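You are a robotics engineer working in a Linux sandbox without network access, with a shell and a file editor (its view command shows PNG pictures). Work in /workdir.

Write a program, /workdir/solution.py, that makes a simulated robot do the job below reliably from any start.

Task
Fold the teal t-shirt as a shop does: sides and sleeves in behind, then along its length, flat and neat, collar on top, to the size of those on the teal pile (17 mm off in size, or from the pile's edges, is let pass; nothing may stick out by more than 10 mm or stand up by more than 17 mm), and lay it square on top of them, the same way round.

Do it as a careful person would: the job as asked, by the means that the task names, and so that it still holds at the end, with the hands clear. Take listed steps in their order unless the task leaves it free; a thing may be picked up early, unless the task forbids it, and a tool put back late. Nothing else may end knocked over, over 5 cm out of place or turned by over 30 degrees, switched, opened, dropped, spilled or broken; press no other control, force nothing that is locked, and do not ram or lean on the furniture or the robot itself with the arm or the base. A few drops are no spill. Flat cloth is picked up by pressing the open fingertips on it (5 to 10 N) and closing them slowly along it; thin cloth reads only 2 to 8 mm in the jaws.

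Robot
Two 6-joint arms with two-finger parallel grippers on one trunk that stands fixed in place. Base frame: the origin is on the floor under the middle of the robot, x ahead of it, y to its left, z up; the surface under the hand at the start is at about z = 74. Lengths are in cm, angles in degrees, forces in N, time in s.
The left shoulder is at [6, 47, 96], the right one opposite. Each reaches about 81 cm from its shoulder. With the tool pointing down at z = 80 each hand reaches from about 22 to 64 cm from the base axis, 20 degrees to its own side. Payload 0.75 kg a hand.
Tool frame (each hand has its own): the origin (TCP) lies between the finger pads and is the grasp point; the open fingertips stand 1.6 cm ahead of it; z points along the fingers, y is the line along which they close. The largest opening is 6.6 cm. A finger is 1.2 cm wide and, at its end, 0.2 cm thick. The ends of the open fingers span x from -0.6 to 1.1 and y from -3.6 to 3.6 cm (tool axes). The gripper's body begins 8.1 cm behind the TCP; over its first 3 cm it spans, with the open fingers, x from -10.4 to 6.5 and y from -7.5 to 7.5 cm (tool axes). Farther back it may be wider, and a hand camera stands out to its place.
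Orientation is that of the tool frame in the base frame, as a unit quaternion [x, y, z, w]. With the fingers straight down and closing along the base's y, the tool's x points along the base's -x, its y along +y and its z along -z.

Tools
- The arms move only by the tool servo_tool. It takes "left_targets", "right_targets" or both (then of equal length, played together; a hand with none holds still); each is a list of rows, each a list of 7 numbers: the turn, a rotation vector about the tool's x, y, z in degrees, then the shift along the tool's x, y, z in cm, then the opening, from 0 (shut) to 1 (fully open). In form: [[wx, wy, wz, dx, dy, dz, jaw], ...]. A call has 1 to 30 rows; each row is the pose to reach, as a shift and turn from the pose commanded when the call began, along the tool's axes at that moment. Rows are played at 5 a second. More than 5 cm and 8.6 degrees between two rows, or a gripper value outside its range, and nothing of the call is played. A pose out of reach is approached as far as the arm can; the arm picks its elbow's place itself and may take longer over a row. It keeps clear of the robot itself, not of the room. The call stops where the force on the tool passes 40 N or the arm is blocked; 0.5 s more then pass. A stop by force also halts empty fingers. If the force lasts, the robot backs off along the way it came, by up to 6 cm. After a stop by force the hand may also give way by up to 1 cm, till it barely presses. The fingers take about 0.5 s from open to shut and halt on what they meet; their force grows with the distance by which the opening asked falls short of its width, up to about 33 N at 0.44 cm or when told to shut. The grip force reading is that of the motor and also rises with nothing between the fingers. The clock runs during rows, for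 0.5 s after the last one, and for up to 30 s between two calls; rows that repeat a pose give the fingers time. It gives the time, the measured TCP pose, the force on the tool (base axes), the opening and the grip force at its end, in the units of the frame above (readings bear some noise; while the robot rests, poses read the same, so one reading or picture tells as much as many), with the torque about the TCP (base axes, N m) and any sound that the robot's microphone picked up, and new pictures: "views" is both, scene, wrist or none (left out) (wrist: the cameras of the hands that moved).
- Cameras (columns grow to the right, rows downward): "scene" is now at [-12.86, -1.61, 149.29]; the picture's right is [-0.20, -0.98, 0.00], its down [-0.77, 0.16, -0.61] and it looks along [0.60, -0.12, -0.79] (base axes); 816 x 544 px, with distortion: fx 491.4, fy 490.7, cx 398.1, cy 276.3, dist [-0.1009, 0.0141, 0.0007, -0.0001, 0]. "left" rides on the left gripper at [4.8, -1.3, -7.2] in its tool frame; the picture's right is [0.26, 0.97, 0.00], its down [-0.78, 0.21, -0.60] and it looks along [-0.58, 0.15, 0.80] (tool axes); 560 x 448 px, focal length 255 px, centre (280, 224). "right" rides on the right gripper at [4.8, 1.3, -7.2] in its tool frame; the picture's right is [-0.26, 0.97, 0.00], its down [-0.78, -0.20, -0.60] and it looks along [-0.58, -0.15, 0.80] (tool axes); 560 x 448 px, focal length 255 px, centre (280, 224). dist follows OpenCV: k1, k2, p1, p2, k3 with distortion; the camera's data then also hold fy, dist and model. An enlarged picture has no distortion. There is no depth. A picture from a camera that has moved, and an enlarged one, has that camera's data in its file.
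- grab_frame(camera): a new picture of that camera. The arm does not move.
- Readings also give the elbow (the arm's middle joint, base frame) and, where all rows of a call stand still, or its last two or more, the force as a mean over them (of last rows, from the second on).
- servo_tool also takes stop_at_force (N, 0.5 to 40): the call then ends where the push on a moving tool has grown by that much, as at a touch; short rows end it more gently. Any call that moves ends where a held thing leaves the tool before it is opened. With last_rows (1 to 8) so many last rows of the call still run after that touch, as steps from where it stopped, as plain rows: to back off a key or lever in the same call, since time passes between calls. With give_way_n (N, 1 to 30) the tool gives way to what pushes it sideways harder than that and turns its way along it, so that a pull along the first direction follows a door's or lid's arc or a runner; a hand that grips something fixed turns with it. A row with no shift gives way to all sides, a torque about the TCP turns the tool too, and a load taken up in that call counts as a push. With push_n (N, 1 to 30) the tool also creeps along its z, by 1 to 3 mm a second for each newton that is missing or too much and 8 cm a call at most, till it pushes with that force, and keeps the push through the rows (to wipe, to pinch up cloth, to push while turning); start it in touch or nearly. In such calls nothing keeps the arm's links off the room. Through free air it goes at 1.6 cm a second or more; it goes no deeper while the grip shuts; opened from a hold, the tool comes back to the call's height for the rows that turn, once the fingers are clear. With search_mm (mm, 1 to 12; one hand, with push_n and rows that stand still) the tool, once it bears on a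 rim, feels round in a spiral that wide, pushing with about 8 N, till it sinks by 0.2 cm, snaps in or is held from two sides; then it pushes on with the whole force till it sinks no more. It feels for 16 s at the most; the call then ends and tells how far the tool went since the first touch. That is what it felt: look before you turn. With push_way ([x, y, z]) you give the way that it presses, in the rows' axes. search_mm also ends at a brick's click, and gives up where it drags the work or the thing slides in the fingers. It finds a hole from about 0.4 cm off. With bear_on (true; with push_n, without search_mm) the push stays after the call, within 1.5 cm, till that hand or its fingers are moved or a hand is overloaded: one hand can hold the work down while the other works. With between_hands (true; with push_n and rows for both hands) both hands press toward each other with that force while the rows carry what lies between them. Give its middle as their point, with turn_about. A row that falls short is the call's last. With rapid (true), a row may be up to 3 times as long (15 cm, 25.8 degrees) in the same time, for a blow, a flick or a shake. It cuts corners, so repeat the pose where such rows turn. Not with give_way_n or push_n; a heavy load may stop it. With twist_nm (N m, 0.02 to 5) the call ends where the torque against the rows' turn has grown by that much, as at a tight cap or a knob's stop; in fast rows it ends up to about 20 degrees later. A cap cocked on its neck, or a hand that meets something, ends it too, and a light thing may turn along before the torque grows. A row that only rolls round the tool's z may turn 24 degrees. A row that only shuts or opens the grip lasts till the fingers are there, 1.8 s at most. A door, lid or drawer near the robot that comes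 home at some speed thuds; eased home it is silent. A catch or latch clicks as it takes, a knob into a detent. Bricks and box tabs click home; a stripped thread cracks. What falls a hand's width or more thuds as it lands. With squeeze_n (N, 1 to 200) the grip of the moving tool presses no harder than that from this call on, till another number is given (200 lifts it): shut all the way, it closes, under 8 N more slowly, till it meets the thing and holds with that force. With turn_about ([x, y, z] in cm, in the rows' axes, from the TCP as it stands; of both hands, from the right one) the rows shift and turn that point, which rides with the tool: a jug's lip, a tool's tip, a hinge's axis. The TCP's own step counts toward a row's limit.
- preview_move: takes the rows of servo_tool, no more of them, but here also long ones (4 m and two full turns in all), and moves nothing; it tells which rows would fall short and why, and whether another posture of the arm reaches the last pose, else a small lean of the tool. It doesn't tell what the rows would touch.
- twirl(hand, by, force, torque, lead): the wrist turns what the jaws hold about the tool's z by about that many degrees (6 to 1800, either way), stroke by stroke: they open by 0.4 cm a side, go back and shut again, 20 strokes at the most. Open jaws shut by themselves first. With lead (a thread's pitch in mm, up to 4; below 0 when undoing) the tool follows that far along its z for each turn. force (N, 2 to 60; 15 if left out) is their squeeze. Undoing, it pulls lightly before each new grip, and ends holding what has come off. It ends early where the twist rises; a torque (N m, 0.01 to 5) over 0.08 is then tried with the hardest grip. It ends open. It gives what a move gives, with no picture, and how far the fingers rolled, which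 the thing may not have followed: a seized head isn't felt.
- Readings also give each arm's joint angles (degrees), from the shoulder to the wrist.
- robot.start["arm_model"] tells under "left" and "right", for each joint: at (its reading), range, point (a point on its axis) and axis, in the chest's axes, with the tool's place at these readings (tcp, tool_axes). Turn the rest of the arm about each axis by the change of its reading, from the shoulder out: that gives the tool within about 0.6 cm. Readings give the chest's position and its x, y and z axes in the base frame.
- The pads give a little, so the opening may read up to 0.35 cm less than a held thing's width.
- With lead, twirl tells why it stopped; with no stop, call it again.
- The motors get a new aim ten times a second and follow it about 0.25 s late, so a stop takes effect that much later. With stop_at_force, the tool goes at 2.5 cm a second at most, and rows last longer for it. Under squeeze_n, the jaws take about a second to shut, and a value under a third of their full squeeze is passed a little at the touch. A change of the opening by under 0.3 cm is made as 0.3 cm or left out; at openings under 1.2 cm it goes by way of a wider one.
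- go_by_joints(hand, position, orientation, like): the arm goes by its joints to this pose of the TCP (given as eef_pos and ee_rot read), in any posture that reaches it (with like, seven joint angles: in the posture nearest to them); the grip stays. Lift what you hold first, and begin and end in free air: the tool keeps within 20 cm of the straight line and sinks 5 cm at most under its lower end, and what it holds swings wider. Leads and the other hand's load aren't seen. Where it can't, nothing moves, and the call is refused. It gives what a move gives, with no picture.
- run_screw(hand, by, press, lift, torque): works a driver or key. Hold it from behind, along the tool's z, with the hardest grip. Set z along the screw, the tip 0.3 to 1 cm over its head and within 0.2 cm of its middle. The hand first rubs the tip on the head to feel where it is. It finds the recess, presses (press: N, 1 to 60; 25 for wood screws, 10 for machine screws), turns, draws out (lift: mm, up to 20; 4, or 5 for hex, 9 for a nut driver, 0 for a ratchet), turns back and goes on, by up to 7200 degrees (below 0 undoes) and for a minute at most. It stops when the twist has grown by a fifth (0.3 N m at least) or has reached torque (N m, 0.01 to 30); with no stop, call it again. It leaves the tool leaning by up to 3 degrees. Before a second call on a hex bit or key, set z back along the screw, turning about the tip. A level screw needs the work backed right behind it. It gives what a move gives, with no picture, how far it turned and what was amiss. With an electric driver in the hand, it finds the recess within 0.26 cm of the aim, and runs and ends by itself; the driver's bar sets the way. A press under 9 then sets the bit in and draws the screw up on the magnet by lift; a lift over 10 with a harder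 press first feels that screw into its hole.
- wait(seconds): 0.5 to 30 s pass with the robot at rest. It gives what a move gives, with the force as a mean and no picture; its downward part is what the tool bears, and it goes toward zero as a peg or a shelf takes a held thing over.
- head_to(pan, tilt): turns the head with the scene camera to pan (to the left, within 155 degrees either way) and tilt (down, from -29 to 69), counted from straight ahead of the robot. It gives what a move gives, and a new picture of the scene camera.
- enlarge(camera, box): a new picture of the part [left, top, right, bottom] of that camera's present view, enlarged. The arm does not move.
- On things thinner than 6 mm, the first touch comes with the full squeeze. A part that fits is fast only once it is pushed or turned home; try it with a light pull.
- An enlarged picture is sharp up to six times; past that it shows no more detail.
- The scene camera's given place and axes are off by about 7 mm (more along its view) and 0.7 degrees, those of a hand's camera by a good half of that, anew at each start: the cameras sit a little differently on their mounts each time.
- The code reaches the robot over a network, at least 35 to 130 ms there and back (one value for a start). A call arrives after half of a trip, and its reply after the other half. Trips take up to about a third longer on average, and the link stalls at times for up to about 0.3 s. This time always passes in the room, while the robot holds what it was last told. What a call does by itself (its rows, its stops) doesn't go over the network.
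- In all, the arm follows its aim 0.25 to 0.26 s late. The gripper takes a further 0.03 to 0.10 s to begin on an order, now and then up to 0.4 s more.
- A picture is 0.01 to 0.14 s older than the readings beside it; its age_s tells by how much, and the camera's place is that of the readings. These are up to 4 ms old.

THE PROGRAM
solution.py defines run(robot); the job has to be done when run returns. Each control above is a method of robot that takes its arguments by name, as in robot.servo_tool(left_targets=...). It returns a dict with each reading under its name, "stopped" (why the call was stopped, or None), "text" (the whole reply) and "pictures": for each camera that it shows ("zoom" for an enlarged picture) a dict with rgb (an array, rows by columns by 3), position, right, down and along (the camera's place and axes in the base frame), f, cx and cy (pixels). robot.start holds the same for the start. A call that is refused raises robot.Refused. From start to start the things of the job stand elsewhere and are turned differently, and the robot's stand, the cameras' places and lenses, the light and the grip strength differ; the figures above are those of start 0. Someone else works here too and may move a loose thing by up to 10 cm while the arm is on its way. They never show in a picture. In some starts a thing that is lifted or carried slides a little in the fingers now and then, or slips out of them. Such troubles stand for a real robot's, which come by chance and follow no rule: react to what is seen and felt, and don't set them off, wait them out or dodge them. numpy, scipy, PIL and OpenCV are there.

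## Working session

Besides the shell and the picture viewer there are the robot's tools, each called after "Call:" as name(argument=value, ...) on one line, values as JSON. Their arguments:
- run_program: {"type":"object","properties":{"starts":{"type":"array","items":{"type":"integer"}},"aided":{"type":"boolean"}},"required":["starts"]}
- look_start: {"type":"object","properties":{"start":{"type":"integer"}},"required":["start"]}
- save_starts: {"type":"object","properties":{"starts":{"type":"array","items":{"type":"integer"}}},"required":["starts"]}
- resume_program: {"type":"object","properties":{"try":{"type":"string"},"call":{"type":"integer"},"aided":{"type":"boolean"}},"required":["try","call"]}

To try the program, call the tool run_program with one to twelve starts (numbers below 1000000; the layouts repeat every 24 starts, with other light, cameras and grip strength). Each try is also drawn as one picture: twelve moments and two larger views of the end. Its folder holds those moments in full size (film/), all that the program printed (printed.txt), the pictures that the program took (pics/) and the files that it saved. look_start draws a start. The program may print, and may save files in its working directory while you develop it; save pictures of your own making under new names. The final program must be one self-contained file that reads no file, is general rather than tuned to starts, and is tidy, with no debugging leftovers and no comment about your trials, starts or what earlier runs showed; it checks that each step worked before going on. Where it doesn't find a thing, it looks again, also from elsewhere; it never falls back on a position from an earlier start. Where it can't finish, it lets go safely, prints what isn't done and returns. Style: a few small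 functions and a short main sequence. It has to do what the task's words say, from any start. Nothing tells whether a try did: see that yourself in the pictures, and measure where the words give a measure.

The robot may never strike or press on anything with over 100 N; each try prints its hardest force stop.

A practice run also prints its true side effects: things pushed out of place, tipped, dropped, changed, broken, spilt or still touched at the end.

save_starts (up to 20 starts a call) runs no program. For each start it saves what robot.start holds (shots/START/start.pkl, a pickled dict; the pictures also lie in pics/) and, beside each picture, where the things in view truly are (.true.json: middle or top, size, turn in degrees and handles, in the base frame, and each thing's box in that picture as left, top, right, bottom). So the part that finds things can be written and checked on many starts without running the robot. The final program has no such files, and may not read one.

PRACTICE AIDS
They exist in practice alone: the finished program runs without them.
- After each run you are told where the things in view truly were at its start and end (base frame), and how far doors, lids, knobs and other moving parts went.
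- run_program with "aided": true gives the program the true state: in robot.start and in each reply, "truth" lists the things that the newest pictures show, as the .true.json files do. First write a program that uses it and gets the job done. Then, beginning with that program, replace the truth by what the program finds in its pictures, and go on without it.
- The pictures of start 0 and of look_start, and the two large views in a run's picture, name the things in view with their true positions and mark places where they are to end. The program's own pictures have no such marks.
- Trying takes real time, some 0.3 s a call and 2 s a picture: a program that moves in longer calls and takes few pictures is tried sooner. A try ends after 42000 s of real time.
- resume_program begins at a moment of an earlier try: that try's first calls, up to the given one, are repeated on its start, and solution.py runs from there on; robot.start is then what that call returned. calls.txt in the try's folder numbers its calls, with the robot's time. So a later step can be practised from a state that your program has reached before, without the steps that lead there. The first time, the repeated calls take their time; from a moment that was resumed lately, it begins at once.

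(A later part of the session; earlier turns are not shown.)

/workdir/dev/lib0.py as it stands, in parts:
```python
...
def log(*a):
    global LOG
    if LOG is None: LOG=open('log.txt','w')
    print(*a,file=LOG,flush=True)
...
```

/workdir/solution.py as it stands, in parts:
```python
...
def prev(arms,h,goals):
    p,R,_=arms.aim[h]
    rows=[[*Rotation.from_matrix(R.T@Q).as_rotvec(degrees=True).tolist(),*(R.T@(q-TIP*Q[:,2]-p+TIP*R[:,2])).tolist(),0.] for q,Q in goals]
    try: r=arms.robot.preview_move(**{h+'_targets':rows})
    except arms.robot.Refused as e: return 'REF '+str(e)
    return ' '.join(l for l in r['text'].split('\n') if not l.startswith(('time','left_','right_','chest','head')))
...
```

```bash
cd /workdir && cat runs/011_start0/log.txt | cut -c1-330; python3 - <<'E'
import pickle,re,collections
out=pickle.load(open('/workdir/runs/011_start0/prev.pkl','rb'))
print(collections.Counter(re.sub(r'[0-9.]+','N',o[-1]) for o in out).most_common())
def c(s):
    if "robot's body" in s: return 'B'
    if "posture;" in s: return 'P'
    if 'joint' in s: return 'J'
    if 'short' in s: return '?'
    return '.'
g=collections.OrderedDict()
for tag,h,xy,z,yaw,tw,l,s in out: g.setdefault((tag,xy),collections.OrderedDict()).setdefault(yaw,[]).append(c(s))
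for k,v in g.items(): print(k,{a:''.join(b) for a,b in v.items()})
E
```

```text
  t=3.8 | l [24. 64. 38.] e[-0.3 -0.  -0.7] lean0 F[-3 -2 -3] o6.59 g0 | r [ 24. -64.  38.] e[-0.2  0.1 -0.4] lean0 F[-2  4 -4] o6.59 g0
  t=7.4 | r [ 35. -10.  25.] e[-0.1 -0.3  0.3] lean0 F[-5 -5 -3] o0.00 g25 | l [40. 40. 25.] e[-0.6  0.1  0.1] lean0 F[-4  1  0] o0.00 g26
[96] joints 1.8999999999999986 [ 0.28  0.09 -0.99] time: 25.9
left_eef_pos: [24.32, 64.13, 112.61]
left_ee_rot: [-0.187, 0.982, -0.01, -0.015]
left_ft_force: [0.2, 0.0, -2.3]
left_ft_torque: [0.05, -0.09, -0.02]
left_opening: 0.0
left_gripper_force: 25.7
left_joint angles: [-43.1, -17.9, 0.0, 96.0, 0.0, 104.0, -21.5]
left_elbow: [3.4, 44.59, 126.4]
right_eef_pos: [35.03, -10.06, 100.86]
right_ee_rot: [-0.423, 0.906, 0.001, 0.004]
right_ft_force: [-0.3, -2.4, 0.0]
right_ft_torque: [0.05, 0.01, 0.03]
right_opening: 0.0
right_gripper_force: 24.7
right_joint angles: [51.9, 22.2, 0.0, 69.1, -0.1, 88.4, 1.9]
right_elbow: [16.41, -33.72, 121.5]
chest position: [-0.01, -0.0, 95.99]
chest axes: [[1.0, 0.0001, 0.0], [-0.0001, 1.0, 0.0], [0.0, 0.0, 1.0]]
head pan, tilt: [-11.6, 52.1]
  t=27.2 | l [24. 64. 38.] e[ 0.2  0.1 -0.9] lean0 F[ 0  1 -2] o6.59 g0
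[105] joints 2.599999999999998 [ 0.46 -0.24 -0.55] time: 30.9
left_eef_pos: [24.23, 64.17, 112.83]
left_ee_rot: [-0.189, 0.982, -0.009, -0.013]
left_ft_force: [1.2, 0.1, -1.4]
left_ft_torque: [0.06, -0.05, 0.0]
left_opening: 6.59
left_gripper_force: 0.1
left_joint angles: [-43.3, -18.0, 0.0, 95.7, 0.0, 104.2, -21.6]
left_elbow: [3.41, 44.49, 126.4]
right_eef_pos: [24.48, -64.26, 113.05]
right_ee_rot: [0.187, 0.982, 0.004, -0.008]
right_ft_force: [4.1, -2.7, 2.6]
right_ft_torque: [-0.05, -0.12, -0.03]
right_opening: 0.0
right_gripper_force: 24.8
right_joint angles: [-43.0, -18.0, 0.0, 95.2, -0.1, 103.9, -21.6]
right_elbow: [3.41, -44.51, 126.4]
chest position: [-0.01, -0.0, 95.99]
chest axes: [[1.0, -0.0001, 0.0], [0.0001, 1.0, 0.0], [0.0, 0.0, 1.0]]
head pan, tilt: [-11.6, 52.1]
  t=32.0 | r [ 24. -64.  38.] e[ 0.3 -0.3 -0.6] lean0 F[ 4 -3  1] o6.59 g0
  t=33.0 | l [24. 64. 38.] e[ 0.2  0.1 -0.7] lean0 F[ 1  1 -1] o6.59 g0 | r [ 24. -64.  38.] e[ 0.3 -0.3 -0.6] lean0 F[ 3 -2  2] o6.59 g0
  t=36.6 | l [42.  40.   2.1] e[ 0.   0.2 -0.1] lean0 F[1 1 2] o4.61 g0
  t=37.6 | l [42.  39.8  0.1] e[ 0.   0.2 -0.1] lean0 F[1 0 2] o4.61 g0
  t=38.9 | l [42.  42.1  0.1] e[ 0.  -0.9 -0.1] lean0 F[  2 -10  12] o0.00 g24
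[120] closed True 0
  t=39.9 | l [42.  42.1  6.1] e[-1.1  0.1 -1.7] lean0 F[-1  0 -2] o6.59 g0
  t=41.5 | l [42.  40.   2.1] e[0.1 0.1 0.2] lean0 F[3 0 2] o4.61 g0
  t=42.4 | l [41.9 39.9 -0.1] e[-0.   0.   0.1] lean0 F[2 0 2] o4.61 g0
  t=44.0 | l [41.9 39.9 -0.1] e[0.  0.1 0.1] lean0 F[0 1 8] o0.00 g26
[129] closed False 0
  t=45.0 | l [41.9 39.9  5.9] e[-1.   0.1 -1.6] lean0 F[-1  1 -4] o6.54 g0
  t=46.5 | l [42.  40.   2.1] e[-0.  -0.1  0.2] lean0 F[1 0 2] o4.66 g0
  t=47.5 | l [42.  40.1 -0.2] e[ 0.  -0.1  0.2] lean0 F[-1  0 10] o4.66 g0
  t=49.1 | l [42.  40.1 -0.4] e[0.1 0.  0.4] lean0 F[-1  1 16] o0.00 g25
[139] closed False 0.06
  t=50.0 | l [42.  40.1  5.6] e[-1.   0.  -1.5] lean0 F[ 1 -1 -3] o6.58 g0
  t=51.8 | l [42.  40.   2.1] e[ 0.1  0.  -0. ] lean0 F[ 1 -1  2] o4.58 g0
  t=52.8 | l [41.9 40.   0.1] e[ 0.1  0.1 -0. ] lean0 F[ 1 -1  3] o4.58 g0
  t=54.2 | l [41.9 40.  -0.5] e[0.1 0.1 0.5] lean0 F[-4  3 18] o0.00 g26
[147] closed False 0.15
  t=55.1 | l [41.9 40.   5.5] e[-0.8  0.4 -1.6] lean0 F[ 0  0 -3] o6.59 g0
[('every row is in reach', 229), ("right hand would fall short: row N (row N: the arm would meet the robot's body; short by N cm and N degrees; no clear posture reaches the last pose from here; it does with the tool turned by [N, N, N] degrees about the base axes)", 33), ('right hand would fall short: row N (row N: the arm is stretched; short by N cm and N degrees; another posture of the arm reaches the last pose)', 23), ("left hand would fall short: row N (row N: the arm can't take that pose from this posture; short by N cm and N degrees; another posture of the arm reaches the last pose)", 16), ("right hand would fall short: row N (row N: the arm would meet the robot's body; short by N cm and N degrees; no clear posture reaches the last pose from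 here; it does with the tool turned by [-N, N, N] degrees about the base axes)", 6), ("right hand would fall short: row N (row N: the arm would meet the robot's body; short by N cm and N degrees; no clear posture reaches the last pose from here; it does with the tool turned by [-N, N, -N] degrees about the base axes)", 6), ("right hand would fall short: row N (row N: the arm can't take that pose from this posture; short by N cm and N degrees; another posture of the arm reaches the last pose)", 6), ('right hand would fall short: row N (row N: joint N at its end (N is at the shoulder); short by N cm and N degrees; another posture of the arm reaches the last pose)', 5), ("right hand would fall short: row N (row N: the arm would meet the robot's body; short by N cm and N degrees; no clear posture reaches the last pose from here)", 2), ('right hand would fall short: row N (row N: joint N at its end (N is at the shoulder); short by N cm and N degrees; no clear posture reaches the last pose from here; it does with the tool turned by [-N, N, N] degrees about the base axes)', 1)]
('lay', (24, 5)) {77: '.BBBB', 122: '.BBBB', -13: '..BBB'}
('lay', (25.5, 5)) {77: '.BBBB', 122: '.BBBB', -13: '..BBB'}
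('lay', (27, 5)) {77: '?.BBB', 122: '?..BB', -13: '?...B'}
('lay', (28.5, 5)) {77: '???.B', 122: '???.B', -13: '?J?..'}
('lay', (30, 5)) {77: '????.', 122: '????B', -13: '????.'}
('layl', (32, 41)) {77: '...PPP', -103: '...PPP'}
('layl', (36, 41)) {77: '...PPP', -103: '...PPP'}
('layl', (40, 41)) {77: '....PP', -103: '....PP'}
('pile', (23, -15)) {60: '....', 90: '....', 120: '....'}
('pile', (23, -30)) {60: '....', 90: '....', 120: '....'}
('pile', (23, -46)) {60: 'BBBB', 90: 'BBBB', 120: 'BBBB'}
('pile', (26, -15)) {60: '....', 90: '....', 120: '....'}
('pile', (26, -30)) {60: '....', 90: '....', 120: '...P'}
('pile', (26, -46)) {60: '...B', 90: '..BB', 120: '..BJ'}
('pile', (29, -15)) {60: '....', 90: '....', 120: '....'}
('pile', (29, -30)) {60: '....', 90: '....', 120: '...P'}
('pile', (29, -46)) {60: '....', 90: '...P', 120: '...J'}
('pile', (33, -15)) {60: '....', 90: '....', 120: '....'}
('pile', (33, -30)) {60: '....', 90: '....', 120: '...P'}
('pile', (33, -46)) {60: '....', 90: '....', 120: '...J'}
('pile', (38, -15)) {60: '....', 90: '....', 120: '....'}
('pile', (38, -30)) {60: '....', 90: '....', 120: '...P'}
('pile', (38, -46)) {60: '....', 90: '...P', 120: '...J'}
('pile', (44, -15)) {60: '....', 90: '....', 120: '....'}
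('pile', (44, -30)) {60: '....', 90: '....', 120: '....'}
('pile', (44, -46)) {60: '....', 90: '....', 120: '...J'}
```

```bash
cd /workdir && python3 - <<'E'
import glob,re
for run in ('006','007','010'):
    rows=[]
    for f in sorted(glob.glob(f'runs/{run}_start*/log.txt')):
        L=[l for l in open(f) if l.startswith('  t=')]
        for a,b in zip(L,L[1:]):
            oa=re.findall(r' o([0-9.]+) g',a); ob=re.findall(r' o([0-9.]+) g(\d+)',b)
            if len(oa)==len(ob)==1 and float(oa[0])>3.5 and float(ob[0][0])<1.5:
                dt=float(b.split()[0][2:])-float(a.split()[0][2:]); Fz=re.search(r'F\[(.*?)\]',a)
                rows.append(f"{dt:.1f}/{ob[0][0]}/{ob[0][1]}/F{Fz.group(1).split()[-1] if Fz else ''}")
    print(run,len(rows),' '.join(rows))
E
grep -n "def pinch" -A22 dev/lib0.py | head -50; sed -n 25,32p runs/010_start29/calls.txt | cut -c1-400; head -c 1500 runs/007_start3/calls.txt | tail -c 300; grep -n "servo" runs/007_start3/calls.txt | sed -n 12,16p | cut -c1-300
```

```text
006 0 
007 48 1.7/0.38/33/F8 1.3/0.22/33/F9 5.5/0.77/5/F11 1.2/0.29/33/F11 1.1/0.28/26/F12 1.2/0.28/26/F7 1.8/0.35/24/F8 1.0/0.30/26/F4 1.6/0.56/15/F12 1.8/0.37/20/F11 1.6/0.35/17/F11 5.6/0.78/3/F9 1.2/0.45/33/F9 1.5/0.15/33/F15 2.2/0.33/34/F8 2.2/0.38/33/F11 1.5/0.35/33/F4 1.4/0.30/33/F11 1.9/0.35/29/F5 1.3/0.30/33/F12 5.6/0.85/6/F11 5.5/0.37/13/F13 1.3/0.39/33/F2 1.2/0.22/33/F8 5.6/0.40/10/F10 1.8/0.36/30/F15 1.2/0.40/33/F8 1.6/0.36/33/F12 0.9/0.40/23/F3 1.8/0.50/16/F6 1.8/0.32/23/F6 1.4/0.32/23/F11 1.4/0.34/28/F6 1.3/0.24/28/F11 2.2/0.32/28/F6 1.2/0.26/28/F11 5.5/0.29/14/F14 1.5/0.22/29/F10 5.5/0.24/6/F8 1.3/0.31/29/F15 1.2/0.17/33/F15 1.0/0.11/33/F14 1.1/0.22/33/F5 1.0/0.31/33/F15 5.6/0.67/14/F13 1.8/0.34/25/F10 1.9/0.38/30/F7 1.8/0.29/28/F9
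010 40 2.4/1.48/0/F14 2.4/0.42/32/F10 6.6/0.46/8/F8 7.2/0.40/7/F12 2.7/0.43/33/F9 7.0/0.34/6/F9 7.6/0.38/9/F3 7.1/0.64/9/F8 2.8/0.38/27/F7 6.6/0.42/9/F10 2.4/0.42/34/F14 3.0/0.40/33/F13 2.7/0.33/33/F14 6.8/0.53/4/F10 7.2/0.62/7/F9 7.4/0.44/6/F7 11.2/0.37/8/F6 7.2/0.44/6/F8 2.9/0.41/31/F8 1.7/0.00/24/F11 2.6/0.79/12/F11 6.8/0.47/5/F13 11.4/0.56/4/F10 6.6/0.50/6/F10 6.6/0.69/14/F14 6.4/0.43/11/F11 6.6/0.36/11/F18 7.2/0.46/7/F11 2.0/0.78/16/F12 7.0/0.43/6/F9 2.6/0.39/24/F8 7.2/0.47/5/F9 6.9/0.67/9/F11 1.8/0.35/24/F10 7.1/0.51/4/F10 3.4/0.35/24/F9 6.8/0.68/13/F10 7.1/0.40/10/F6 7.1/0.36/14/F8 6.9/0.47/7/F11
25 56.3 s servo_tool
26 58.3 s servo_tool
27 62.9 s servo_tool
28 63.0 s enlarge
29 67.7 s servo_tool
30 68.6 s servo_tool
31 76.0 s servo_tool
32 77.3 s servo_tool
l
41 99.8 s servo_tool
42 101.5 s servo_tool
43 104.1 s servo_tool
44 104.2 s enlarge
45 109.2 s servo_tool
46 110.2 s servo_tool
47 111.4 s servo_tool
48 112.6 s servo_tool
49 116.2 s servo_tool
50 120.4 s servo_tool
51 120.4 s enlarge
52 122.4 s servo_tool
53 128.8 s servo_tool
54 128.9 s enlarge
21:21 40.0 s servo_tool
22:22 45.6 s servo_tool
23:23 47.3 s servo_tool
24:24 51.5 s servo_tool
25:25 55.9 s servo_tool
```

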